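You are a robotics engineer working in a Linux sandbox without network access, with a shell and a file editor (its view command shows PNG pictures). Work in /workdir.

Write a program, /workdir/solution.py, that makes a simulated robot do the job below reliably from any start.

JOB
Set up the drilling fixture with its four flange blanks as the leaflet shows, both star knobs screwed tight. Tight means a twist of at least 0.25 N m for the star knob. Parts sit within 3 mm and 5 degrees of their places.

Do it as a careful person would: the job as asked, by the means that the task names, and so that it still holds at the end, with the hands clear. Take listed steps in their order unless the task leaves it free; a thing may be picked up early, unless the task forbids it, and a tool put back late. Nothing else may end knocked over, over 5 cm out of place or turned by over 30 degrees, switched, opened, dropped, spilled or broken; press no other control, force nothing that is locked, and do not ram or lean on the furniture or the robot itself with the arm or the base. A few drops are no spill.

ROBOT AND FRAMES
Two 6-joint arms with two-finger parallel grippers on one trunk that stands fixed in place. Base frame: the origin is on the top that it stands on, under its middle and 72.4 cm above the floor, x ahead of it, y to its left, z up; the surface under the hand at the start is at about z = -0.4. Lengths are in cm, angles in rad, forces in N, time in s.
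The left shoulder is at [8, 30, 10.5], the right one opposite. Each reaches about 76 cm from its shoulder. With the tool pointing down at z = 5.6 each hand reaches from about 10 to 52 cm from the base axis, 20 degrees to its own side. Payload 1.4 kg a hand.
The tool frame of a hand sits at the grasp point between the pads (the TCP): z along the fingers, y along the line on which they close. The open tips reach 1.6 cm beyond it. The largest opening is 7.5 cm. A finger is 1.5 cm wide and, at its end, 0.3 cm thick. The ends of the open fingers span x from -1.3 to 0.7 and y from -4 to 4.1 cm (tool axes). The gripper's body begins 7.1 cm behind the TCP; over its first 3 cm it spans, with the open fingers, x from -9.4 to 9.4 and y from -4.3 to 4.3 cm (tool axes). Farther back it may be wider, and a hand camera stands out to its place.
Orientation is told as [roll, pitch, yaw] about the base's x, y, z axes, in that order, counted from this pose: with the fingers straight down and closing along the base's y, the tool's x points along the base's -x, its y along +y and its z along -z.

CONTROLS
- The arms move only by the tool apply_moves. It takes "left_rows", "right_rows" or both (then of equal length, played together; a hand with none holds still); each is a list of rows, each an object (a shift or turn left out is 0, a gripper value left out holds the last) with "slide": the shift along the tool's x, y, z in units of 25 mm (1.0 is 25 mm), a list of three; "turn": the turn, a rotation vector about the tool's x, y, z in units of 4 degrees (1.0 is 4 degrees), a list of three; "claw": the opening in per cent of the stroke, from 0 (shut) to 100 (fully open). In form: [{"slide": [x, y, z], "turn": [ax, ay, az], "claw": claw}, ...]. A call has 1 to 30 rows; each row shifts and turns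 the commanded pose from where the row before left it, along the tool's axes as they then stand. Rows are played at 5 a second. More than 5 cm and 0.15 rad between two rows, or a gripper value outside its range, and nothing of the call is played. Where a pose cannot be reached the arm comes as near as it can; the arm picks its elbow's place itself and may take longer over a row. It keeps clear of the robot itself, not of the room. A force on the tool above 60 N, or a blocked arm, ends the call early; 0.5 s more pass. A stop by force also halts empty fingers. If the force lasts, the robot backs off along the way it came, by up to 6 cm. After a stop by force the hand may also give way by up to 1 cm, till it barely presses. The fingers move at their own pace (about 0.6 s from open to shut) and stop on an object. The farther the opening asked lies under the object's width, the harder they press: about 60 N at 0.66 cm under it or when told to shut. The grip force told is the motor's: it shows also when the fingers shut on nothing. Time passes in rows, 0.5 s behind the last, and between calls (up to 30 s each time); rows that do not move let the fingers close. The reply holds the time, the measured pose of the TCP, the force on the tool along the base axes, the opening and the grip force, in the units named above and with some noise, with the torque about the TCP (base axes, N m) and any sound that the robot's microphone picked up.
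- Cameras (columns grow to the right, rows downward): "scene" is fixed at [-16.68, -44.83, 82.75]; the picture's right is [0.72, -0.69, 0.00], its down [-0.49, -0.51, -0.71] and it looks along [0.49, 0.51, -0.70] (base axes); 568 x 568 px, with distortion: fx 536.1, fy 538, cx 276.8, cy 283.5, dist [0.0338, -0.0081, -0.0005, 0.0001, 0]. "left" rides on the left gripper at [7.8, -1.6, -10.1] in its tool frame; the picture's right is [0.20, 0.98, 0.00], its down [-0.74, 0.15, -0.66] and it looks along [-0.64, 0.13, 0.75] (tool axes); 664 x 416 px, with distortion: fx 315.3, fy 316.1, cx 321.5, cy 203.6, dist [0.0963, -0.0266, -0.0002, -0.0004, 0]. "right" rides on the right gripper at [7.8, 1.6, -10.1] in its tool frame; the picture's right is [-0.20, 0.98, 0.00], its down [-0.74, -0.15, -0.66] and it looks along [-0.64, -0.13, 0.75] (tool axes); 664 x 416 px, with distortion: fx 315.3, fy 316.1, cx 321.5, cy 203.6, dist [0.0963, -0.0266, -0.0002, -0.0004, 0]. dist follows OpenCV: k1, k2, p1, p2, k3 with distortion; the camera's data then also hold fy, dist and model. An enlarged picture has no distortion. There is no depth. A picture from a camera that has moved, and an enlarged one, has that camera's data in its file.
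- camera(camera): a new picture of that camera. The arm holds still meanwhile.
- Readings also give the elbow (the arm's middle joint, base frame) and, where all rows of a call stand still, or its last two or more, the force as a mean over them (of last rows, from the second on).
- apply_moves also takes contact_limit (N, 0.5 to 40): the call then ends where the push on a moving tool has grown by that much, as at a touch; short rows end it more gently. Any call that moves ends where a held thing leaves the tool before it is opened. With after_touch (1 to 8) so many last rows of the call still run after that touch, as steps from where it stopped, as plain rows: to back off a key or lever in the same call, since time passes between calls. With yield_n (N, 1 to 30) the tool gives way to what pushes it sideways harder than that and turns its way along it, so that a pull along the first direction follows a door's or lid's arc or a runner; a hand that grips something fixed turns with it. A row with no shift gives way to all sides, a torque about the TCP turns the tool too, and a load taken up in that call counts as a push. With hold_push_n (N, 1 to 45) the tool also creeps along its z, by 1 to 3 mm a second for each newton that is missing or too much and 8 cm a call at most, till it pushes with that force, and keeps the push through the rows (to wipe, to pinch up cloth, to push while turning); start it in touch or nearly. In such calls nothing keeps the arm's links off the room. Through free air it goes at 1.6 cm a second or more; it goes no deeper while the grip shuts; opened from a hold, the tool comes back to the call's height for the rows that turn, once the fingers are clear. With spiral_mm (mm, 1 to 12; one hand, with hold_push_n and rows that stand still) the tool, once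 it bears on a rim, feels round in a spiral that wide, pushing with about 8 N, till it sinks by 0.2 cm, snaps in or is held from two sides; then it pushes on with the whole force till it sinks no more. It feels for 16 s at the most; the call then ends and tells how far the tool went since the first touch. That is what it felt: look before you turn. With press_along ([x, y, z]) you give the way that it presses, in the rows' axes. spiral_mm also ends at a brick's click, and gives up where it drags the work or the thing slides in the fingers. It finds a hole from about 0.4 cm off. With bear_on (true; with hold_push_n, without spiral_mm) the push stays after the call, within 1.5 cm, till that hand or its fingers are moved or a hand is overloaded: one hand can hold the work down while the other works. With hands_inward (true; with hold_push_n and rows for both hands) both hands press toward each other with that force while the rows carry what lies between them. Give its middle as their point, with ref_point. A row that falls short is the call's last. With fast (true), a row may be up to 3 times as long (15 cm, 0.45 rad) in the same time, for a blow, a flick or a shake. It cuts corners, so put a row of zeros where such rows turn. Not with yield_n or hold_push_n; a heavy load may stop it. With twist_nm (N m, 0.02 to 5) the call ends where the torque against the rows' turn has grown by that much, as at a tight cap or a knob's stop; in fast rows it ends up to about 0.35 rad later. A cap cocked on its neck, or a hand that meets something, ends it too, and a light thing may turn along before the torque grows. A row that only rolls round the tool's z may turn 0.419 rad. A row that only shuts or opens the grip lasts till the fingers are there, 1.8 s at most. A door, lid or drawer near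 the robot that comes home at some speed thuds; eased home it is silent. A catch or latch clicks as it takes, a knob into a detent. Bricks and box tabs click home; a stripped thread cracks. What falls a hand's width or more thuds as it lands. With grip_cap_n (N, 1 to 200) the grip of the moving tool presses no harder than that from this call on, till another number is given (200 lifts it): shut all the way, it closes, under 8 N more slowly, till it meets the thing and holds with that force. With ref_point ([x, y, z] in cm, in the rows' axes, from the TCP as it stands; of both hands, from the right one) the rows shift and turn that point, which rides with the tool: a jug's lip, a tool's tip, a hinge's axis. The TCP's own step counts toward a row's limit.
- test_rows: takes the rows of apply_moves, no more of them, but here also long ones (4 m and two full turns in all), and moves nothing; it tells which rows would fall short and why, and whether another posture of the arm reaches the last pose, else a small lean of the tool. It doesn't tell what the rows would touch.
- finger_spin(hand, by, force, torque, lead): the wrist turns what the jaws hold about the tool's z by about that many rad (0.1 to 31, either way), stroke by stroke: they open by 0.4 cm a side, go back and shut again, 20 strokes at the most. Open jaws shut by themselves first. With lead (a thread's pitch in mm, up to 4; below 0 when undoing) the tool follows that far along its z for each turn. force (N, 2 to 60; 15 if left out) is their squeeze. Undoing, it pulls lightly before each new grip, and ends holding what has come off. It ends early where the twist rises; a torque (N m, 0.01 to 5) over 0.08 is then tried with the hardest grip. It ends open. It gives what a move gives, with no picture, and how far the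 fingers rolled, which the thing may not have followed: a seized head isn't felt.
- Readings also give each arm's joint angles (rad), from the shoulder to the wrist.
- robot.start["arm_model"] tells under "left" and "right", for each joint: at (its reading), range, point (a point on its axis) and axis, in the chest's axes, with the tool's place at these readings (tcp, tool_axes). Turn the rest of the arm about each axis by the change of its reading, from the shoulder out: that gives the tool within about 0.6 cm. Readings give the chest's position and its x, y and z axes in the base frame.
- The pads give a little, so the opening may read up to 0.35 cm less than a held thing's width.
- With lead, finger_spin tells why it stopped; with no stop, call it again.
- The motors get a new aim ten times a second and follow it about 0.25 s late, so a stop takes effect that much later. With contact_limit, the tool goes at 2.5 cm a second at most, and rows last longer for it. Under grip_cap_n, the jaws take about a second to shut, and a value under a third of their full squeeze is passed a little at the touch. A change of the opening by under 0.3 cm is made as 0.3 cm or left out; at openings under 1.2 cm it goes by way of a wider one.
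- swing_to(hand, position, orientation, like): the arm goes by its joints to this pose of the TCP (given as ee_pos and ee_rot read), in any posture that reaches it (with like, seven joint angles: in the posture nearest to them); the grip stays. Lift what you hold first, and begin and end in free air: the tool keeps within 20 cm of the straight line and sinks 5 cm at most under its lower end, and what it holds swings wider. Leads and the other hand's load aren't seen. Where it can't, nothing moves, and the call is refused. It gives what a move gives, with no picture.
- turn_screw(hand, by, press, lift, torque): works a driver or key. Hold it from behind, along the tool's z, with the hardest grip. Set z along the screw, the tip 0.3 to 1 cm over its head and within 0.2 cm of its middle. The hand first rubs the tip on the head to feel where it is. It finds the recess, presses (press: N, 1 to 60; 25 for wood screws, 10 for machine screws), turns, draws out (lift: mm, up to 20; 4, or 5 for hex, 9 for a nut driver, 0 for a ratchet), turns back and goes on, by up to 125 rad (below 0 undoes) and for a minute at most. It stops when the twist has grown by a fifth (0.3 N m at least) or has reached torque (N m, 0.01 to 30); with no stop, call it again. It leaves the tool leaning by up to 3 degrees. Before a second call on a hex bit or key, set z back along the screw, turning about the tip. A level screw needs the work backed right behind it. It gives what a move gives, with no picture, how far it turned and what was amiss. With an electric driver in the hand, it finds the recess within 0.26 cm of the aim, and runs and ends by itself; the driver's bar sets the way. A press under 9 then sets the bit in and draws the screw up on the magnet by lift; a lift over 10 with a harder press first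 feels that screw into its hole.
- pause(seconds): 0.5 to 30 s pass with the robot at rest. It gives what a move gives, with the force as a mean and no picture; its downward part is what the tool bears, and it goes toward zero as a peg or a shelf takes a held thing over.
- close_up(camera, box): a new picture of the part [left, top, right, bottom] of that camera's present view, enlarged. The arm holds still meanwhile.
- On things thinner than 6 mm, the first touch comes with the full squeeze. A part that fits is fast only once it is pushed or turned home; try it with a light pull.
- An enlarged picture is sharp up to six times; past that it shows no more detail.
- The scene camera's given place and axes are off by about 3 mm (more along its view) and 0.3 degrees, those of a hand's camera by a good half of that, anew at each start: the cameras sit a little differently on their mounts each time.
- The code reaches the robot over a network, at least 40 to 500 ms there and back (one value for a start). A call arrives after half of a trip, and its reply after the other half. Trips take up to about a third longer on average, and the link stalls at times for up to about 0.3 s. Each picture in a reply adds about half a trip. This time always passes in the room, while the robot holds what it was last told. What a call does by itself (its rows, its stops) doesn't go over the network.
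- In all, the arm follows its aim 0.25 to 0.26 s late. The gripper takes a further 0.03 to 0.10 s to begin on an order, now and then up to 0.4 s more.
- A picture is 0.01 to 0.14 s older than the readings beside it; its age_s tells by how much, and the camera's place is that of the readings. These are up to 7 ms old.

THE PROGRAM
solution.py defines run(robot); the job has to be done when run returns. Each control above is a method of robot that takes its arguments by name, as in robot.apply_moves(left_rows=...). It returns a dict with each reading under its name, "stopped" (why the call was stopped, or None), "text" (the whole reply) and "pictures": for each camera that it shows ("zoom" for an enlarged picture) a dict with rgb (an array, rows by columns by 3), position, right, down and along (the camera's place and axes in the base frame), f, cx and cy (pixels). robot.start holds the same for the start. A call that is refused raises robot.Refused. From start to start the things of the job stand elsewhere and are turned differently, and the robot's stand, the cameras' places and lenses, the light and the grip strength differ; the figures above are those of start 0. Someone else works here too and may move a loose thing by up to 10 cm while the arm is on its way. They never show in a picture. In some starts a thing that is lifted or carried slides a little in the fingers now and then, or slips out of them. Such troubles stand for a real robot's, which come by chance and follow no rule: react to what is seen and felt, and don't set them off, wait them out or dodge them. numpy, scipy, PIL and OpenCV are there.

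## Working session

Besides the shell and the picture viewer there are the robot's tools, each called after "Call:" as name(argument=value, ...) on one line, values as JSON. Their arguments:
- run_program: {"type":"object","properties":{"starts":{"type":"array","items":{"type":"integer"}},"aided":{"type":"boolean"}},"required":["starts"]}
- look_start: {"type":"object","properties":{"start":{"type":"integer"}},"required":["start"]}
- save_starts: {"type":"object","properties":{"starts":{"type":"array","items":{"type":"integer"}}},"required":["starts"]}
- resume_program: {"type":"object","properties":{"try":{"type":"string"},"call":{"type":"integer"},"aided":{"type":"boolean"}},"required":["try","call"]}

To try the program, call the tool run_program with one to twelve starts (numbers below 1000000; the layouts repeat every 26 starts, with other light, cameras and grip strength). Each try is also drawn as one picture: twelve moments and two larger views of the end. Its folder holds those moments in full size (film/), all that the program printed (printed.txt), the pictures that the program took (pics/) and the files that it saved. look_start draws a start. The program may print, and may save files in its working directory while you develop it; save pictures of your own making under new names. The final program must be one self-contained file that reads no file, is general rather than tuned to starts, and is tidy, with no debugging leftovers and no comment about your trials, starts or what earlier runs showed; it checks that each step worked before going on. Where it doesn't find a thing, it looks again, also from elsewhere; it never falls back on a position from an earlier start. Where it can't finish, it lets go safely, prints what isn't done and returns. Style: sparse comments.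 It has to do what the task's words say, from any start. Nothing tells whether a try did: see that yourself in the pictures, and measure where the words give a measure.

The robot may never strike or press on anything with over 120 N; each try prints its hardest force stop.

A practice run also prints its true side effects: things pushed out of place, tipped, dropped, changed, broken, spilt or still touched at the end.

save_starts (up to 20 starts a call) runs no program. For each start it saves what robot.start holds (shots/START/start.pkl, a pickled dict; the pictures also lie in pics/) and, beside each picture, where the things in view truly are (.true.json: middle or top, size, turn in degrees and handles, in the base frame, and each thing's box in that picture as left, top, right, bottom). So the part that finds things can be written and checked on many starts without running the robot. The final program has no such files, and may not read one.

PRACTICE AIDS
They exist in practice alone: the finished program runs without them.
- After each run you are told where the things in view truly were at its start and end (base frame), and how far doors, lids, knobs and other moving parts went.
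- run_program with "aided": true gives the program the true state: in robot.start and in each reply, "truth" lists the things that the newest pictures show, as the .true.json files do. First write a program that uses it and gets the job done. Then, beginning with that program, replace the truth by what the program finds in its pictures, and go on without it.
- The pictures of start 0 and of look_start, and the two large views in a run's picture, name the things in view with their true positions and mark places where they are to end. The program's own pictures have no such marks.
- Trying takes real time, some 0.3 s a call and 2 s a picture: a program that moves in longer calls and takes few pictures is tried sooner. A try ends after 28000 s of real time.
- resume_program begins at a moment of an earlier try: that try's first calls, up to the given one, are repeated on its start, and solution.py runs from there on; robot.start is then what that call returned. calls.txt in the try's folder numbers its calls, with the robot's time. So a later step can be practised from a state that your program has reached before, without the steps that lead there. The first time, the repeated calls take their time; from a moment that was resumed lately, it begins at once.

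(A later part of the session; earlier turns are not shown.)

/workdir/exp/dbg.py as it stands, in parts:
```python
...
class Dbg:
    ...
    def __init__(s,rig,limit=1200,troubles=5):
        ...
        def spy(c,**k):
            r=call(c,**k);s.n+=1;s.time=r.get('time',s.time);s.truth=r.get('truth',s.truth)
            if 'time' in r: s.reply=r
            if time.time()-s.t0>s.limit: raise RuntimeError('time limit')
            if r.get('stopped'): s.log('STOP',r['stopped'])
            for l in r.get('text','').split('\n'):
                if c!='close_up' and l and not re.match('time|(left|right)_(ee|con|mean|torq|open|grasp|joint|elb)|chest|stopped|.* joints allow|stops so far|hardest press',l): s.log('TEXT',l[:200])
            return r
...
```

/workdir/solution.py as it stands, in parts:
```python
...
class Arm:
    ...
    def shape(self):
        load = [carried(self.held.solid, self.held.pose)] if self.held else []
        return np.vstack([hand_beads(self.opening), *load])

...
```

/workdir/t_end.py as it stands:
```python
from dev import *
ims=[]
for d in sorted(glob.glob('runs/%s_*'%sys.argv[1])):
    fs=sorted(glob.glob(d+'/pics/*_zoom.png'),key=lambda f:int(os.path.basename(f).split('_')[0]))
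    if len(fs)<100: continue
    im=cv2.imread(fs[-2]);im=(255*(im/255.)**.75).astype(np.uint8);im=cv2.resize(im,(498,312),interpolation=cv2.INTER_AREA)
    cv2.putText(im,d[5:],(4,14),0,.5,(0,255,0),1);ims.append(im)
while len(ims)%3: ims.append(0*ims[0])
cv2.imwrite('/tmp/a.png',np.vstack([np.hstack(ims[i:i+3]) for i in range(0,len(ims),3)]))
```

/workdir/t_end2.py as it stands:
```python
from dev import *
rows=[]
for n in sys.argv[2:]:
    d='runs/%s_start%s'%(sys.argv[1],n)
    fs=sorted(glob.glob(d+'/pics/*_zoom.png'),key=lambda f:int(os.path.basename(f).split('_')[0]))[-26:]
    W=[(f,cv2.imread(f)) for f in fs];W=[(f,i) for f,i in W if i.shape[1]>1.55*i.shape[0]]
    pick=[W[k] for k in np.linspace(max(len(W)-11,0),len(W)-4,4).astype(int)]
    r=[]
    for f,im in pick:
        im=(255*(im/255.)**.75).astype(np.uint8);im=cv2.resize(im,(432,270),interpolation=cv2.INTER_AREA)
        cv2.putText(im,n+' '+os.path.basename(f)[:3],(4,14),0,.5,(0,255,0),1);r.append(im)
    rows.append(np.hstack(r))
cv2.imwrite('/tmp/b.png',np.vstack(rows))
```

View /tmp/b.png

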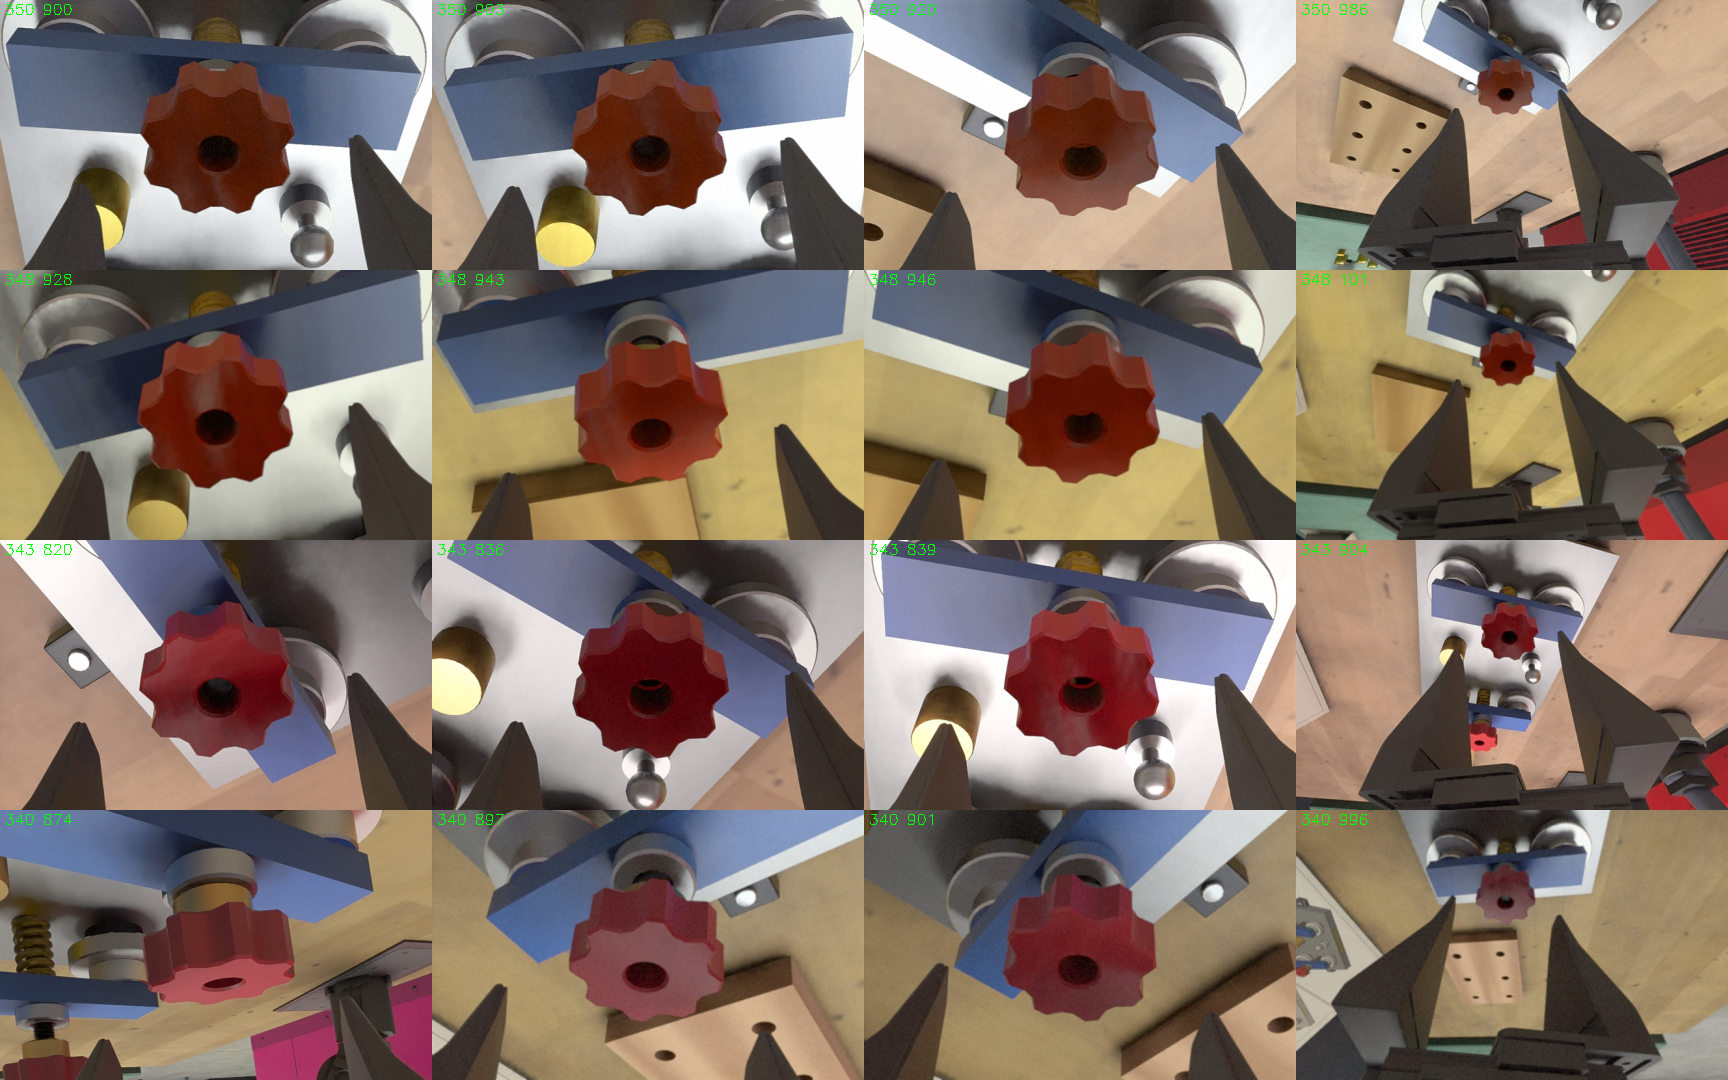

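```bash
cd /workdir && cmp solution.py final_057.py && echo same; grep -n -i -E "trial|debug|todo|earlier run|start [0-9]|truth" solution.py | head; grep -c "#" solution.py
```

```text
same
17
```

Call:
run_program(starts=[352,353,354,355,356,357,358,359,360,361,362,363])

```text
start 352: the program ran to its end; ended at 1837 s after 833 calls; force stops 0; side effects: none; picture: runs/058_start352/film.png
truly, at the start (base frame, cm): locating pin middle [11.7, 6.3, 1.4], turned 66.0 degrees; flange blank middle [4.8, -51.2, 0.6], turned -133.0 degrees; locating pin middle [21.9, 9.1, 1.4], turned -80.0 degrees; locating pin middle [18.3, -15.0, 1.4], turned 89.0 degrees; locating pin middle [42.6, -30.1, 1.4], turned -82.0 degrees; flange blank middle [15.4, -65.5, 0.6], turned -56.0 degrees; tooling ball middle [47.6, 17.2, 2.1], turned 10.0 degrees; brass setting puck middle [23.1, 1.2, 1.5], turned 24.0 degrees; lift spring middle [16.5, -24.4, 1.1], turned 27.0 degrees; bridge clamp middle [43.8, -51.6, 0.5], turned 77.0 degrees; thick washer middle [43.0, -14.6, -0.1], turned -88.0 degrees; lift spring middle [32.7, 17.3, 1.1], turned -69.0 degrees; bridge clamp middle [56.9, -58.2, 0.5], turned -173.0 degrees; thick washer middle [5.8, 14.6, -0.1], turned -22.0 degrees; star knob middle [10.7, -11.3, 0.7], turned 85.0 degrees; star knob middle [20.5, -6.8, 0.7], turned 57.0 degrees
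truly, at the end (base frame, cm): flange blank middle [33.0, -36.7, 3.8], turned -75.0 degrees; flange blank middle [25.2, -21.9, 3.8], turned 171.0 degrees; flange blank middle [34.1, -22.6, 3.8], turned -126.0 degrees; flange blank middle [23.9, -35.8, 3.8], turned 19.0 degrees; tooling ball middle [24.6, -28.9, 2.9], turned -51.0 degrees; brass setting puck middle [33.6, -29.6, 2.3], turned -36.0 degrees; lift spring middle [28.4, -36.2, 3.3], turned 43.0 degrees; bridge clamp middle [29.6, -22.2, 5.3], turned 175.0 degrees; thick washer middle [28.5, -36.3, 6.6], turned -101.0 degrees; lift spring middle [29.7, -22.2, 3.3], turned -95.0 degrees; bridge clamp middle [28.4, -36.3, 5.3], turned 175.0 degrees; thick washer middle [29.7, -22.3, 6.6], turned -24.0 degrees; star knob middle [29.7, -22.3, 8.2], turned 71.0 degrees; star knob middle [28.5, -36.2, 8.2], turned -5.0 degrees; clamp rest middle [36.2, -57.0, 0.1], turned -95.0 degrees
Trying again: no spring can be taken to its place
Trying again: the right hand was held up (stopped in row 6 (right hand): the held thing left the tool; the commanded pose is now the measured one)
Trying again: the clamp is not where it was
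A star knob is tight at 0.62 N m.
A star knob is tight at 0.63 N m.

start 353: the program ran to its end; ended at 1559 s after 840 calls; force stops 0; side effects: none; picture: runs/058_start353/film.png
truly, at the start (base frame, cm): locating pin middle [52.8, 18.1, 1.3], turned -94.0 degrees; flange blank middle [51.8, -22.9, 0.9], turned 40.0 degrees; locating pin middle [42.0, -4.7, 1.6], turned 170.0 degrees; flange blank middle [16.9, -28.1, 0.9], turned -83.0 degrees; locating pin middle [57.3, 3.3, 1.6], turned 38.0 degrees; flange blank middle [27.4, -45.7, 0.9], turned 152.0 degrees; locating pin middle [15.1, 0.3, 1.6], turned 147.0 degrees; tooling ball middle [47.6, -14.0, 2.4], turned -107.0 degrees; brass setting puck middle [23.8, 15.1, 1.7], turned 168.0 degrees; lift spring middle [56.8, 11.8, 1.3], turned 25.0 degrees; bridge clamp middle [46.2, -37.6, 1.0], turned 54.0 degrees; thick washer middle [30.0, 6.1, 0.2], turned -44.0 degrees; lift spring middle [48.5, -3.5, 1.3], turned 169.0 degrees; bridge clamp middle [59.5, -50.1, 0.7], turned 75.0 degrees; thick washer middle [22.8, 5.5, 0.2], turned 152.0 degrees; star knob middle [22.2, -1.9, 1.0], turned -51.0 degrees
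truly, at the end (base frame, cm): 
Trying again: the spring is not where it was
Trying again: the right hand was held up (stopped in row 5 (right hand): the held thing left the tool; the commanded pose is now the measured one)
A star knob is tight at 0.49 N m.
A star knob is tight at 0.52 N m.

start 354: the program ran to its end; ended at 1911 s after 858 calls; force stops 0; side effects: none; picture: runs/058_start354/film.png
truly, at the start (base frame, cm): locating pin middle [32.5, 38.7, 1.3], turned 116.0 degrees; flange blank middle [13.0, -7.7, 0.8], turned -130.0 degrees; locating pin middle [59.5, 45.5, 1.5], turned 68.0 degrees; flange blank middle [22.2, 4.3, 0.8], turned -94.0 degrees; flange blank middle [49.9, 11.6, 0.8], turned -149.0 degrees; locating pin middle [31.0, 44.4, 1.5], turned -76.0 degrees; flange blank middle [26.1, -12.8, 0.8], turned -53.0 degrees; tooling ball middle [46.7, 35.9, 2.3], turned -116.0 degrees; brass setting puck middle [24.4, 28.9, 1.6], turned -113.0 degrees; lift spring middle [13.0, 33.2, 1.3], turned 83.0 degrees; bridge clamp middle [15.5, 22.3, 0.6], turned 49.0 degrees; thick washer middle [16.9, 46.1, 0.1], turned -37.0 degrees; lift spring middle [55.3, 31.2, 1.3], turned -162.0 degrees; bridge clamp middle [9.8, 10.4, 0.6], turned -149.0 degrees; thick washer middle [25.9, 39.7, 0.1], turned -42.0 degrees; star knob middle [49.5, 21.9, 0.9], turned 177.0 degrees
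truly, at the end (base frame, cm): locating pin middle [31.3, 14.4, 2.3], turned 171.0 degrees; flange blank middle [40.1, 12.9, 4.0], turned -41.0 degrees; locating pin middle [33.6, 28.2, 2.3], turned 53.0 degrees; flange blank middle [42.5, 26.7, 4.0], turned -19.0 degrees; flange blank middle [33.6, 28.2, 4.0], turned -118.0 degrees; locating pin middle [42.5, 26.7, 2.3], turned -90.0 degrees; flange blank middle [31.3, 14.4, 4.0], turned -9.0 degrees; tooling ball middle [32.4, 21.3, 3.1], turned 170.0 degrees; brass setting puck middle [41.3, 19.8, 2.4], turned -129.0 degrees; lift spring middle [38.1, 27.4, 3.5], turned -23.0 degrees; bridge clamp middle [38.1, 27.4, 5.4], turned -10.0 degrees; thick washer middle [35.7, 13.6, 6.8], turned -141.0 degrees; lift spring middle [35.7, 13.6, 3.5], turned 155.0 degrees; bridge clamp middle [35.8, 13.6, 5.4], turned -10.0 degrees; thick washer middle [38.1, 27.4, 6.8], turned -89.0 degrees; star knob middle [35.7, 13.6, 8.4], turned 113.0 degrees
Trying again: the left arm fell short (out of reach)
Trying again: the left arm fell short (out of reach)
A star knob is tight at 0.55 N m.
A star knob is tight at 0.54 N m.

start 355: the program ran to its end; ended at 1730 s after 1053 calls; force stops 0; side effects: none; picture: runs/058_start355/film.png
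truly, at the start (base frame, cm): locating pin middle [25.0, 1.4, 0.9], turned 25.0 degrees; flange blank middle [38.0, -36.8, 0.1], turned 101.0 degrees; locating pin middle [23.1, -10.8, 0.9], turned -32.0 degrees; flange blank middle [39.1, -49.2, 0.1], turned -146.0 degrees; locating pin middle [42.0, 4.1, 0.6], turned 28.0 degrees; flange blank middle [46.8, -42.9, 0.1], turned 16.0 degrees; locating pin middle [43.3, 21.6, 0.6], turned -26.0 degrees; flange blank middle [22.3, -20.9, 0.1], turned 11.0 degrees; tooling ball middle [45.1, 17.9, 1.6], turned 27.0 degrees; brass setting puck middle [53.1, -6.9, 1.0], turned -91.0 degrees; lift spring middle [38.5, -30.4, 0.6], turned -27.0 degrees; bridge clamp middle [57.2, -51.6, 0.0], turned -172.0 degrees; thick washer middle [21.9, 1.0, -0.6], turned 113.0 degrees; lift spring middle [12.6, -13.1, 0.6], turned 19.0 degrees; bridge clamp middle [52.8, -26.4, 0.0], turned -145.0 degrees; thick washer middle [22.3, 15.4, -0.6], turned -153.0 degrees
truly, at the end (base frame, cm): flange blank middle [36.6, -21.2, 3.3], turned 162.0 degrees; flange blank middle [45.4, -18.9, 3.3], turned -127.0 degrees; flange blank middle [42.0, -5.3, 3.3], turned 91.0 degrees; locating pin middle [45.4, -18.9, 1.7], turned 24.0 degrees; flange blank middle [33.2, -7.6, 3.3], turned -3.0 degrees; tooling ball middle [35.0, -14.4, 2.4], turned -17.0 degrees; brass setting puck middle [43.7, -12.2, 1.8], turned -91.0 degrees; lift spring middle [37.5, -6.5, 2.8], turned 19.0 degrees; bridge clamp middle [41.1, -20.0, 4.8], turned -166.0 degrees; thick washer middle [37.5, -6.6, 6.1], turned 66.0 degrees; lift spring middle [41.1, -20.0, 2.8], turned -86.0 degrees; bridge clamp middle [37.6, -6.4, 4.8], turned -166.0 degrees; thick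 washer middle [41.0, -20.0, 6.1], turned 148.0 degrees; star knob middle [41.1, -20.1, 7.7], turned -88.0 degrees; star knob middle [37.6, -6.5, 7.7], turned -132.0 degrees; clamp rest middle [55.3, -37.1, -0.4], turned -76.0 degrees
Trying again: the spring is not where it was
Trying again: the knob does not find its seat
A star knob is tight at 0.48 N m.
A star knob is tight at 0.48 N m.

start 356: the program ran to its end; ended at 1452 s after 865 calls; force stops 0; side effects: none; picture: runs/058_start356/film.png
truly, at the start (base frame, cm): locating pin middle [54.4, -4.4, 1.6], turned 52.0 degrees; flange blank middle [26.7, -38.1, 0.9], turned -66.0 degrees; locating pin middle [25.8, 26.9, 1.6], turned -23.0 degrees; flange blank middle [33.7, -62.9, 0.9], turned -14.0 degrees; locating pin middle [20.2, 10.5, 1.6], turned 144.0 degrees; flange blank middle [54.5, -23.7, 0.9], turned -21.0 degrees; locating pin middle [39.8, -5.2, 1.6], turned -95.0 degrees; flange blank middle [25.0, -53.5, 0.9], turned -86.0 degrees; tooling ball middle [33.8, -7.4, 2.4], turned 30.0 degrees; brass setting puck middle [27.8, -0.2, 1.7], turned 67.0 degrees; lift spring middle [24.2, -18.3, 1.3], turned 81.0 degrees; bridge clamp middle [64.8, -43.0, 0.7], turned -163.0 degrees; lift spring middle [6.3, 8.2, 1.3], turned -56.0 degrees; bridge clamp middle [51.2, -51.0, 1.3], turned -87.0 degrees; thick washer middle [54.5, 2.7, 0.2], turned -177.0 degrees; star knob middle [16.5, -7.7, 1.0], turned -132.0 degrees
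truly, at the end (base frame, cm): flange blank middle [42.2, -13.0, 4.1], turned -66.0 degrees; flange blank middle [44.0, -26.9, 4.1], turned 16.0 degrees; flange blank middle [33.3, -14.1, 4.1], turned -22.0 degrees; flange blank middle [35.0, -28.1, 4.1], turned -39.0 degrees; tooling ball middle [34.1, -21.1, 3.2], turned 30.0 degrees; brass setting puck middle [43.1, -19.9, 2.5], turned 20.0 degrees; lift spring middle [37.7, -13.6, 3.5], turned 75.0 degrees; bridge clamp middle [37.8, -13.5, 5.5], turned -173.0 degrees; thick washer middle [37.7, -13.6, 6.8], turned -109.0 degrees; lift spring middle [39.5, -27.4, 3.5], turned -173.0 degrees; bridge clamp middle [39.6, -27.4, 5.5], turned 8.0 degrees; thick washer middle [39.6, -27.5, 6.8], turned 151.0 degrees; star knob middle [39.5, -27.4, 8.4], turned 142.0 degrees; star knob middle [37.7, -13.5, 8.4], turned -140.0 degrees; clamp rest middle [48.1, -51.2, 0.4], turned -87.0 degrees
Trying again: the right hand does not get there
A star knob is tight at 0.61 N m.
A star knob is tight at 0.56 N m.

start 357: the program ran to its end; ended at 1633 s after 839 calls; force stops 0; side effects: none; picture: runs/058_start357/film.png
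truly, at the start (base frame, cm): locating pin middle [50.2, 2.6, 1.9], turned -93.0 degrees; flange blank middle [36.7, -9.5, 1.1], turned -143.0 degrees; locating pin middle [65.8, 42.1, 1.9], turned 60.0 degrees; flange blank middle [12.5, -7.6, 1.1], turned 124.0 degrees; locating pin middle [51.1, 44.1, 1.9], turned 30.0 degrees; flange blank middle [3.1, -13.7, 1.1], turned 34.0 degrees; locating pin middle [55.8, 13.7, 1.9], turned -158.0 degrees; flange blank middle [12.8, 8.8, 1.1], turned -103.0 degrees; tooling ball middle [54.2, 6.5, 2.6], turned -80.0 degrees; brass setting puck middle [60.9, 19.4, 2.0], turned -105.0 degrees; lift spring middle [37.6, 30.1, 1.6], turned -58.0 degrees; bridge clamp middle [23.4, -18.6, 1.6], turned -121.0 degrees; thick washer middle [31.5, 30.7, 0.4], turned -5.0 degrees; lift spring middle [23.6, 36.7, 1.6], turned -113.0 degrees; bridge clamp middle [28.6, -21.7, 1.6], turned -121.0 degrees; thick washer middle [49.0, 16.0, 0.4], turned 77.0 degrees
truly, at the end (base frame, cm): flange blank middle [26.7, 6.0, 4.3], turned -143.0 degrees; locating pin middle [35.1, 17.2, 2.7], turned 15.0 degrees; flange blank middle [42.2, 11.9, 4.3], turned -176.0 degrees; locating pin middle [42.2, 11.9, 2.7], turned 1.0 degrees; flange blank middle [35.1, 17.2, 4.3], turned 124.0 degrees; locating pin middle [33.9, 0.7, 2.7], turned 6.0 degrees; flange blank middle [33.9, 0.7, 4.3], turned -40.0 degrees; tooling ball middle [30.9, 11.6, 3.4], turned -80.0 degrees; brass setting puck middle [38.1, 6.3, 2.8], turned -119.0 degrees; lift spring middle [30.3, 3.3, 3.8], turned 170.0 degrees; bridge clamp middle [30.3, 3.3, 5.7], turned -37.0 degrees; thick washer middle [38.7, 14.5, 7.1], turned -52.0 degrees; lift spring middle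 [38.7, 14.6, 3.8], turned -127.0 degrees; bridge clamp middle [38.7, 14.5, 5.7], turned -37.0 degrees; thick washer middle [30.2, 3.4, 7.1], turned -14.0 degrees; star knob middle [30.3, 3.4, 8.7], turned 141.0 degrees
Trying again: the pin is not where it was
A star knob is tight at 0.59 N m.
A star knob is tight at 0.49 N m.

start 358: the program ran to its end; ended at 1855 s after 914 calls; force stops 0; side effects: none; picture: runs/058_start358/film.png
truly, at the start (base frame, cm): locating pin middle [39.3, 26.7, 1.7], turned -135.0 degrees; flange blank middle [51.9, -34.6, 1.0], turned 180.0 degrees; locating pin middle [61.2, 18.8, 1.7], turned 150.0 degrees; flange blank middle [24.2, -56.9, 1.0], turned 106.0 degrees; locating pin middle [27.6, 9.2, 1.7], turned -133.0 degrees; flange blank middle [28.6, -39.3, 1.0], turned 113.0 degrees; locating pin middle [10.1, 9.7, 1.7], turned -154.0 degrees; flange blank middle [53.0, -60.5, 1.0], turned -2.0 degrees; tooling ball middle [53.4, 7.3, 0.9], turned -90.0 degrees; lift spring middle [47.0, -20.3, 1.4], turned 3.0 degrees; bridge clamp middle [13.5, -48.7, 0.8], turned -64.0 degrees; thick washer middle [5.9, -11.2, 0.3], turned -70.0 degrees; lift spring middle [28.3, -4.5, 1.4], turned -176.0 degrees; bridge clamp middle [34.8, -51.0, 0.8], turned -85.0 degrees; thick washer middle [52.9, 14.1, 0.3], turned -104.0 degrees; star knob middle [14.2, -14.2, 1.1], turned 88.0 degrees
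truly, at the end (base frame, cm): locating pin middle [32.7, -13.9, 2.5], turned -121.0 degrees; flange blank middle [41.7, -13.4, 4.2], turned -135.0 degrees; flange blank middle [33.4, -27.9, 4.2], turned 166.0 degrees; flange blank middle [42.4, -27.4, 4.2], turned 81.0 degrees; flange blank middle [32.7, -13.9, 4.2], turned 61.0 degrees; tooling ball middle [33.1, -20.9, 3.3], turned -76.0 degrees; brass setting puck middle [42.0, -20.4, 2.6], turned 82.0 degrees; lift spring middle [38.0, -27.6, 3.6], turned -66.0 degrees; bridge clamp middle [37.3, -13.6, 5.6], turned 3.0 degrees; thick washer middle [37.9, -27.7, 6.9], turned -131.0 degrees; lift spring middle [37.2, -13.7, 3.6], turned 169.0 degrees; bridge clamp middle [37.9, -27.6, 5.6], turned 3.0 degrees; thick washer middle [37.2, -13.7, 6.9], turned -135.0 degrees; star knob middle [37.2, -13.6, 8.5], turned 76.0 degrees; star knob middle [37.9, -27.6, 8.5], turned -176.0 degrees; clamp rest middle [48.5, -47.1, 0.5], turned 93.0 degrees
Trying again: the right arm fell short (stopped in row 7 (right hand): the held thing left the tool; the commanded pose is now the measured one)
Trying again: the right arm fell short (stopped in row 6 (right hand): the held thing left the tool; the commanded pose is now the measured one)
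A star knob is tight at 0.62 N m.
A star knob is tight at 0.61 N m.

start 359: the program ran to its end; ended at 1759 s after 953 calls; force stops 0; side effects: none; picture: runs/058_start359/film.png
truly, at the start (base frame, cm): locating pin middle [21.6, 40.1, 1.7], turned 58.0 degrees; flange blank middle [47.6, -7.1, 1.0], turned -41.0 degrees; locating pin middle [66.0, 40.4, 1.7], turned -78.0 degrees; flange blank middle [31.9, -15.1, 1.0], turned -10.0 degrees; locating pin middle [41.4, 54.7, 1.7], turned -50.0 degrees; flange blank middle [18.2, 1.4, 1.0], turned 127.0 degrees; locating pin middle [31.3, 35.1, 1.7], turned -9.0 degrees; flange blank middle [17.9, -10.2, 1.0], turned -154.0 degrees; tooling ball middle [27.5, 27.0, 2.5], turned -41.0 degrees; brass setting puck middle [28.1, 12.4, 1.8], turned -108.0 degrees; lift spring middle [22.8, 16.8, 1.5], turned 89.0 degrees; bridge clamp middle [29.7, -25.6, 0.8], turned -46.0 degrees; thick washer middle [26.3, 3.3, 0.3], turned -141.0 degrees; lift spring middle [68.2, 45.0, 1.5], turned 73.0 degrees; bridge clamp middle [53.5, -30.1, 0.8], turned 17.0 degrees; thick washer middle [57.7, 51.3, 0.3], turned -136.0 degrees
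truly, at the end (base frame, cm): locating pin middle [36.0, 14.7, 2.5], turned 44.0 degrees; flange blank middle [42.0, -0.8, 4.2], turned -8.0 degrees; locating pin middle [33.1, 1.0, 2.5], turned -138.0 degrees; flange blank middle [33.1, 1.0, 4.2], turned -52.0 degrees; flange blank middle [44.8, 12.8, 4.2], turned -160.0 degrees; locating pin middle [44.8, 12.9, 2.5], turned -12.0 degrees; flange blank middle [36.0, 14.7, 4.2], turned -93.0 degrees; tooling ball middle [34.6, 7.9, 3.3], turned -43.0 degrees; brass setting puck middle [43.3, 6.0, 2.6], turned -93.0 degrees; lift spring middle [37.6, 0.1, 3.7], turned 58.0 degrees; bridge clamp middle [40.4, 13.8, 5.6], turned -12.0 degrees; thick washer middle [37.6, 0.1, 7.0], turned -141.0 degrees; lift spring middle [40.4, 13.7, 3.7], turned 151.0 degrees; bridge clamp middle [37.6, 0.1, 5.6], turned -11.0 degrees; thick washer middle [40.4, 13.8, 7.0], turned -166.0 degrees; star knob middle [40.4, 13.8, 8.6], turned -163.0 degrees
Trying again: the spring does not sit right
Trying again: the spring is not where it was
A star knob is tight at 0.57 N m.
A star knob is tight at 0.54 N m.

start 360: the program ran to its end; ended at 1745 s after 885 calls; force stops 0; side effects: none; picture: runs/058_start360/film.png
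truly, at the start (base frame, cm): locating pin middle [45.6, -7.0, 1.4], turned 84.0 degrees; flange blank middle [25.0, -35.1, 0.7], turned 78.0 degrees; locating pin middle [23.4, -10.3, 1.4], turned 174.0 degrees; flange blank middle [23.1, -59.9, 0.7], turned 177.0 degrees; locating pin middle [29.1, 19.8, 1.4], turned 47.0 degrees; flange blank middle [25.1, -45.0, 0.7], turned -138.0 degrees; locating pin middle [23.6, -22.0, 1.4], turned 87.0 degrees; flange blank middle [31.7, -53.2, 0.7], turned -62.0 degrees; tooling ball middle [35.3, 20.2, 2.2], turned 126.0 degrees; brass setting puck middle [24.7, 5.7, 1.5], turned -13.0 degrees; lift spring middle [5.7, 13.1, 1.1], turned 175.0 degrees; bridge clamp middle [49.6, -63.3, 0.5], turned -20.0 degrees; thick washer middle [21.8, -28.1, 0.0], turned -119.0 degrees; lift spring middle [11.5, -7.2, 1.1], turned 100.0 degrees; bridge clamp middle [51.1, -36.4, 0.5], turned -59.0 degrees; thick washer middle [16.6, -29.0, 0.0], turned -74.0 degrees
truly, at the end (base frame, cm): flange blank middle [29.2, -17.0, 3.9], turned 74.0 degrees; flange blank middle [38.1, -15.7, 3.9], turned -82.0 degrees; flange blank middle [40.1, -29.5, 3.9], turned -123.0 degrees; flange blank middle [31.2, -30.8, 3.9], turned -2.0 degrees; tooling ball middle [30.2, -23.9, 3.0], turned 80.0 degrees; brass setting puck middle [39.2, -22.5, 2.3], turned -58.0 degrees; lift spring middle [35.7, -30.1, 3.3], turned 71.0 degrees; bridge clamp middle [35.8, -30.1, 5.3], turned 9.0 degrees; thick washer middle [35.8, -30.1, 6.7], turned -163.0 degrees; lift spring middle [33.7, -16.3, 3.3], turned 55.0 degrees; bridge clamp middle [33.8, -16.3, 5.3], turned 8.0 degrees; thick washer middle [33.7, -16.3, 6.7], turned -17.0 degrees; star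 knob middle [35.7, -30.1, 8.3], turned 144.0 degrees; star knob middle [33.7, -16.3, 8.3], turned 40.0 degrees; clamp rest middle [48.1, -48.5, 0.2], turned -82.0 degrees
Trying again: the pin is not where it was
Trying again: the pin is not where it was
Trying again: the pin has moved
A star knob is tight at 0.57 N m.
A star knob is tight at 0.51 N m.

start 361: the program ran to its end; ended at 2008 s after 980 calls; force stops 0; side effects: none; picture: runs/058_start361/film.png
truly, at the start (base frame, cm): flange blank middle [19.9, -34.8, 0.1], turned -136.0 degrees; locating pin middle [6.3, 14.0, 0.9], turned -85.0 degrees; flange blank middle [16.2, -58.0, 0.1], turned -76.0 degrees; locating pin middle [47.8, -7.5, 0.9], turned -116.0 degrees; flange blank middle [62.7, -41.4, 0.1], turned 63.0 degrees; locating pin middle [27.8, -3.9, 0.6], turned -142.0 degrees; flange blank middle [22.7, -26.2, 0.1], turned -170.0 degrees; tooling ball middle [27.6, -1.1, 1.6], turned 152.0 degrees; brass setting puck middle [50.1, 21.0, 1.0], turned -6.0 degrees; lift spring middle [26.6, 5.9, 0.6], turned -26.0 degrees; bridge clamp middle [51.2, -31.3, 0.0], turned -59.0 degrees; thick washer middle [24.6, -14.8, -0.6], turned -171.0 degrees; lift spring middle [12.1, 11.7, 0.6], turned -38.0 degrees; bridge clamp middle [42.4, -60.4, 0.0], turned -154.0 degrees; thick washer middle [21.1, -6.2, -0.6], turned 12.0 degrees; star knob middle [17.1, -18.4, 0.2], turned 37.0 degrees
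truly, at the end (base frame, cm): flange blank middle [41.0, -27.3, 3.3], turned -79.0 degrees; flange blank middle [32.2, -28.3, 3.3], turned 0.0 degrees; flange blank middle [30.7, -14.3, 3.3], turned 93.0 degrees; flange blank middle [39.5, -13.4, 3.3], turned -96.0 degrees; tooling ball middle [31.4, -21.3, 2.4], turned -120.0 degrees; brass setting puck middle [40.3, -20.3, 1.8], turned -66.0 degrees; lift spring middle [36.5, -27.8, 2.8], turned -66.0 degrees; bridge clamp middle [36.7, -27.8, 4.8], turned 6.0 degrees; thick washer middle [36.6, -27.7, 6.1], turned -169.0 degrees; lift spring middle [35.1, -13.8, 2.8], turned -113.0 degrees; bridge clamp middle [35.1, -13.9, 4.8], turned -174.0 degrees; thick washer middle [35.1, -13.8, 6.1], turned -49.0 degrees; star knob middle [35.1, -13.9, 7.7], turned 75.0 degrees; star knob middle [36.6, -27.8, 7.7], turned 92.0 degrees; clamp rest middle [48.2, -46.6, -0.4], turned -84.0 degrees
Trying again: the right hand was held up (stopped in row 7 (right hand): the held thing left the tool; the commanded pose is now the measured one)
Trying again: the ball is not where it was
Trying again: the right hand was held up (stopped in row 7 (right hand): the held thing left the tool; the commanded pose is now the measured one)
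A star knob is tight at 0.57 N m.
A star knob is tight at 0.55 N m.

start 362: the program ran to its end; ended at 1795 s after 904 calls; force stops 0; side effects: none; picture: runs/058_start362/film.png
truly, at the start (base frame, cm): locating pin middle [42.2, 1.5, 1.0], turned -89.0 degrees; locating pin middle [47.7, 12.4, 1.0], turned 23.0 degrees; flange blank middle [19.8, 16.4, 0.3], turned -137.0 degrees; locating pin middle [46.2, 24.2, 1.0], turned 27.0 degrees; flange blank middle [7.9, 8.1, 0.3], turned -19.0 degrees; locating pin middle [49.4, 2.6, 1.0], turned -147.0 degrees; flange blank middle [0.8, -10.8, 0.3], turned -154.0 degrees; tooling ball middle [61.9, 35.6, 1.8], turned 177.0 degrees; brass setting puck middle [35.0, 25.8, 1.1], turned 105.0 degrees; lift spring middle [43.9, 43.3, 0.7], turned 143.0 degrees; bridge clamp middle [30.7, -9.0, 0.1], turned -159.0 degrees; thick washer middle [64.3, 42.8, -0.4], turned -131.0 degrees; bridge clamp middle [-8.6, 17.9, 0.1], turned -123.0 degrees; thick washer middle [60.2, 46.5, -0.4], turned -168.0 degrees; star knob middle [29.9, 38.8, 0.4], turned 179.0 degrees; star knob middle [53.0, 35.3, 0.4], turned -136.0 degrees
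truly, at the end (base frame, cm): flange blank middle [29.5, 1.0, 3.5], turned -156.0 degrees; locating pin middle [29.5, 1.0, 1.8], turned -38.0 degrees; flange blank middle [24.4, 8.4, 3.5], turned -119.0 degrees; locating pin middle [24.4, 8.4, 1.8], turned -17.0 degrees; flange blank middle [41.1, 9.0, 3.5], turned -4.0 degrees; flange blank middle [35.9, 16.4, 3.5], turned 145.0 degrees; tooling ball middle [30.2, 12.4, 2.6], turned 133.0 degrees; brass setting puck middle [35.3, 5.0, 1.9], turned 76.0 degrees; lift spring middle [38.4, 12.7, 2.9], turned 105.0 degrees; bridge clamp middle [27.0, 4.7, 4.9], turned 125.0 degrees; thick washer middle [38.6, 12.6, 6.3], turned 152.0 degrees; bridge clamp middle [38.5, 12.6, 4.9], turned -55.0 degrees; star knob middle [27.0, 4.7, 7.9], turned 97.0 degrees; star knob middle [38.5, 12.7, 7.9], turned 160.0 degrees; clamp rest middle [15.9, -14.4, -0.2], turned 35.0 degrees; drilling fixture leaflet middle [49.4, -17.0, 12.4], turned -138.0 degrees
Trying again: the left hand was held up (stopped in row 6 (left hand): the held thing left the tool; the commanded pose is now the measured one)
Trying again: the right arm fell short (stopped in row 7 (right hand): the held thing left the tool; the commanded pose is now the measured one)
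A star knob is tight at 0.59 N m.
A star knob is tight at 0.58 N m.

start 363: the program ran to its end; ended at 1695 s after 817 calls; force stops 0; side effects: none; picture: runs/058_start363/film.png
truly, at the start (base frame, cm): locating pin middle [12.4, 14.2, 0.9], turned -1.0 degrees; locating pin middle [47.4, -13.1, 0.9], turned 24.0 degrees; flange blank middle [22.9, -58.3, 0.1], turned -88.0 degrees; locating pin middle [18.1, -1.9, 0.9], turned -79.0 degrees; flange blank middle [19.8, -14.3, 0.1], turned 105.0 degrees; locating pin middle [53.3, 13.9, 0.9], turned -4.0 degrees; flange blank middle [48.0, -61.5, 0.1], turned 1.0 degrees; tooling ball middle [33.0, 0.6, 1.6], turned 113.0 degrees; brass setting puck middle [25.7, -2.0, 1.0], turned -21.0 degrees; lift spring middle [20.3, -32.2, 0.6], turned 154.0 degrees; bridge clamp middle [37.6, -47.1, 0.0], turned -92.0 degrees; thick washer middle [41.7, -8.9, -0.6], turned 136.0 degrees; lift spring middle [33.1, 9.7, 0.6], turned 107.0 degrees; bridge clamp middle [50.4, -48.1, 0.6], turned -82.0 degrees; thick washer middle [54.4, -16.9, -0.6], turned -91.0 degrees; star knob middle [13.1, 5.0, 0.2], turned -62.0 degrees
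truly, at the end (base frame, cm): flange blank middle [40.9, -31.1, 3.3], turned -7.0 degrees; flange blank middle [41.0, -17.1, 3.3], turned 17.0 degrees; flange blank middle [31.9, -31.1, 3.3], turned 60.0 degrees; locating pin middle [32.0, -17.0, 1.7], turned -20.0 degrees; flange blank middle [32.0, -17.0, 3.3], turned 47.0 degrees; tooling ball middle [32.0, -24.0, 2.4], turned 66.0 degrees; brass setting puck middle [40.9, -24.1, 1.8], turned -66.0 degrees; lift spring middle [36.5, -17.0, 2.8], turned 140.0 degrees; bridge clamp middle [36.5, -17.1, 4.8], turned -1.0 degrees; thick washer middle [36.5, -31.1, 6.1], turned 62.0 degrees; lift spring middle [36.5, -31.0, 2.8], turned 49.0 degrees; bridge clamp middle [36.4, -31.0, 4.8], turned -1.0 degrees; thick washer middle [36.6, -17.0, 6.1], turned -122.0 degrees; star knob middle [36.5, -17.1, 7.7], turned -146.0 degrees; star knob middle [36.4, -31.1, 7.7], turned -88.0 degrees; clamp rest middle [47.4, -48.6, -0.4], turned -82.0 degrees
A star knob is tight at 0.60 N m.
A star knob is tight at 0.56 N m.
```

```bash
cd /workdir; python t_end.py 058 && python t_end2.py 058 353 362 && python - <<'E'
import cv2,glob,numpy as np
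I=[]
for d in sorted(glob.glob('runs/05[78]_start*')):
    im=cv2.imread(sorted(glob.glob(d+'/film/*.png'))[-1]);h=im.shape[0];im=cv2.resize(im[int(.08*h):int(.88*h),int(.05*h):int(.85*h)],(290,290),interpolation=cv2.INTER_AREA)
    im=(255*(im/255.)**.75).astype(np.uint8);cv2.putText(im,d[-3:],(4,14),0,.5,(0,255,0),1);I.append(im)
cv2.imwrite('/tmp/c.png',np.vstack([np.hstack(I[i:i+6]) for i in range(0,24,6)]))
E
for d in runs/05[78]_start*; do echo -n "${d: -3}:$(grep -c -E 'left the tool|slipped' $d/printed.txt)/$(grep -c Trying $d/printed.txt) "; done; echo; cat runs/05[78]_start*/printed.txt | grep Trying | sed -E 's/\(stopped in.*held thing left.*/SLIP/; s/left|right//' | sort | uniq -c; cat runs/05[78]_start*/printed.txt | grep -o "at 0\.[0-9]*" | sort | sed -n '1p;$p'; cmp solution.py final_057.py && echo same
```

```text
340:0/1 341:0/1 342:0/2 343:0/0 344:0/1 345:0/1 346:0/0 347:0/0 348:2/3 349:0/2 350:0/0 351:2/2 352:1/3 353:1/2 354:0/2 355:0/2 356:0/1 357:0/1 358:2/2 359:0/2 360:0/3 361:2/3 362:2/2 363:0/0 
      1 Trying again: no spring can be taken to its place
      3 Trying again: the  arm fell short (out of reach)
      4 Trying again: the  arm fell short SLIP
      4 Trying again: the  hand does not get there
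      8 Trying again: the  hand was held up SLIP
      1 Trying again: the ball is not where it was
      1 Trying again: the clamp does not show between the fingers
      1 Trying again: the clamp is not where it was
      1 Trying again: the knob does not find its seat
      1 Trying again: the pin has moved
      4 Trying again: the pin is not where it was
      1 Trying again: the spring cannot be set down as it is held
      1 Trying again: the spring does not sit 
      5 Trying again: the spring is not where it was
at 0.48
at 0.63
same
```

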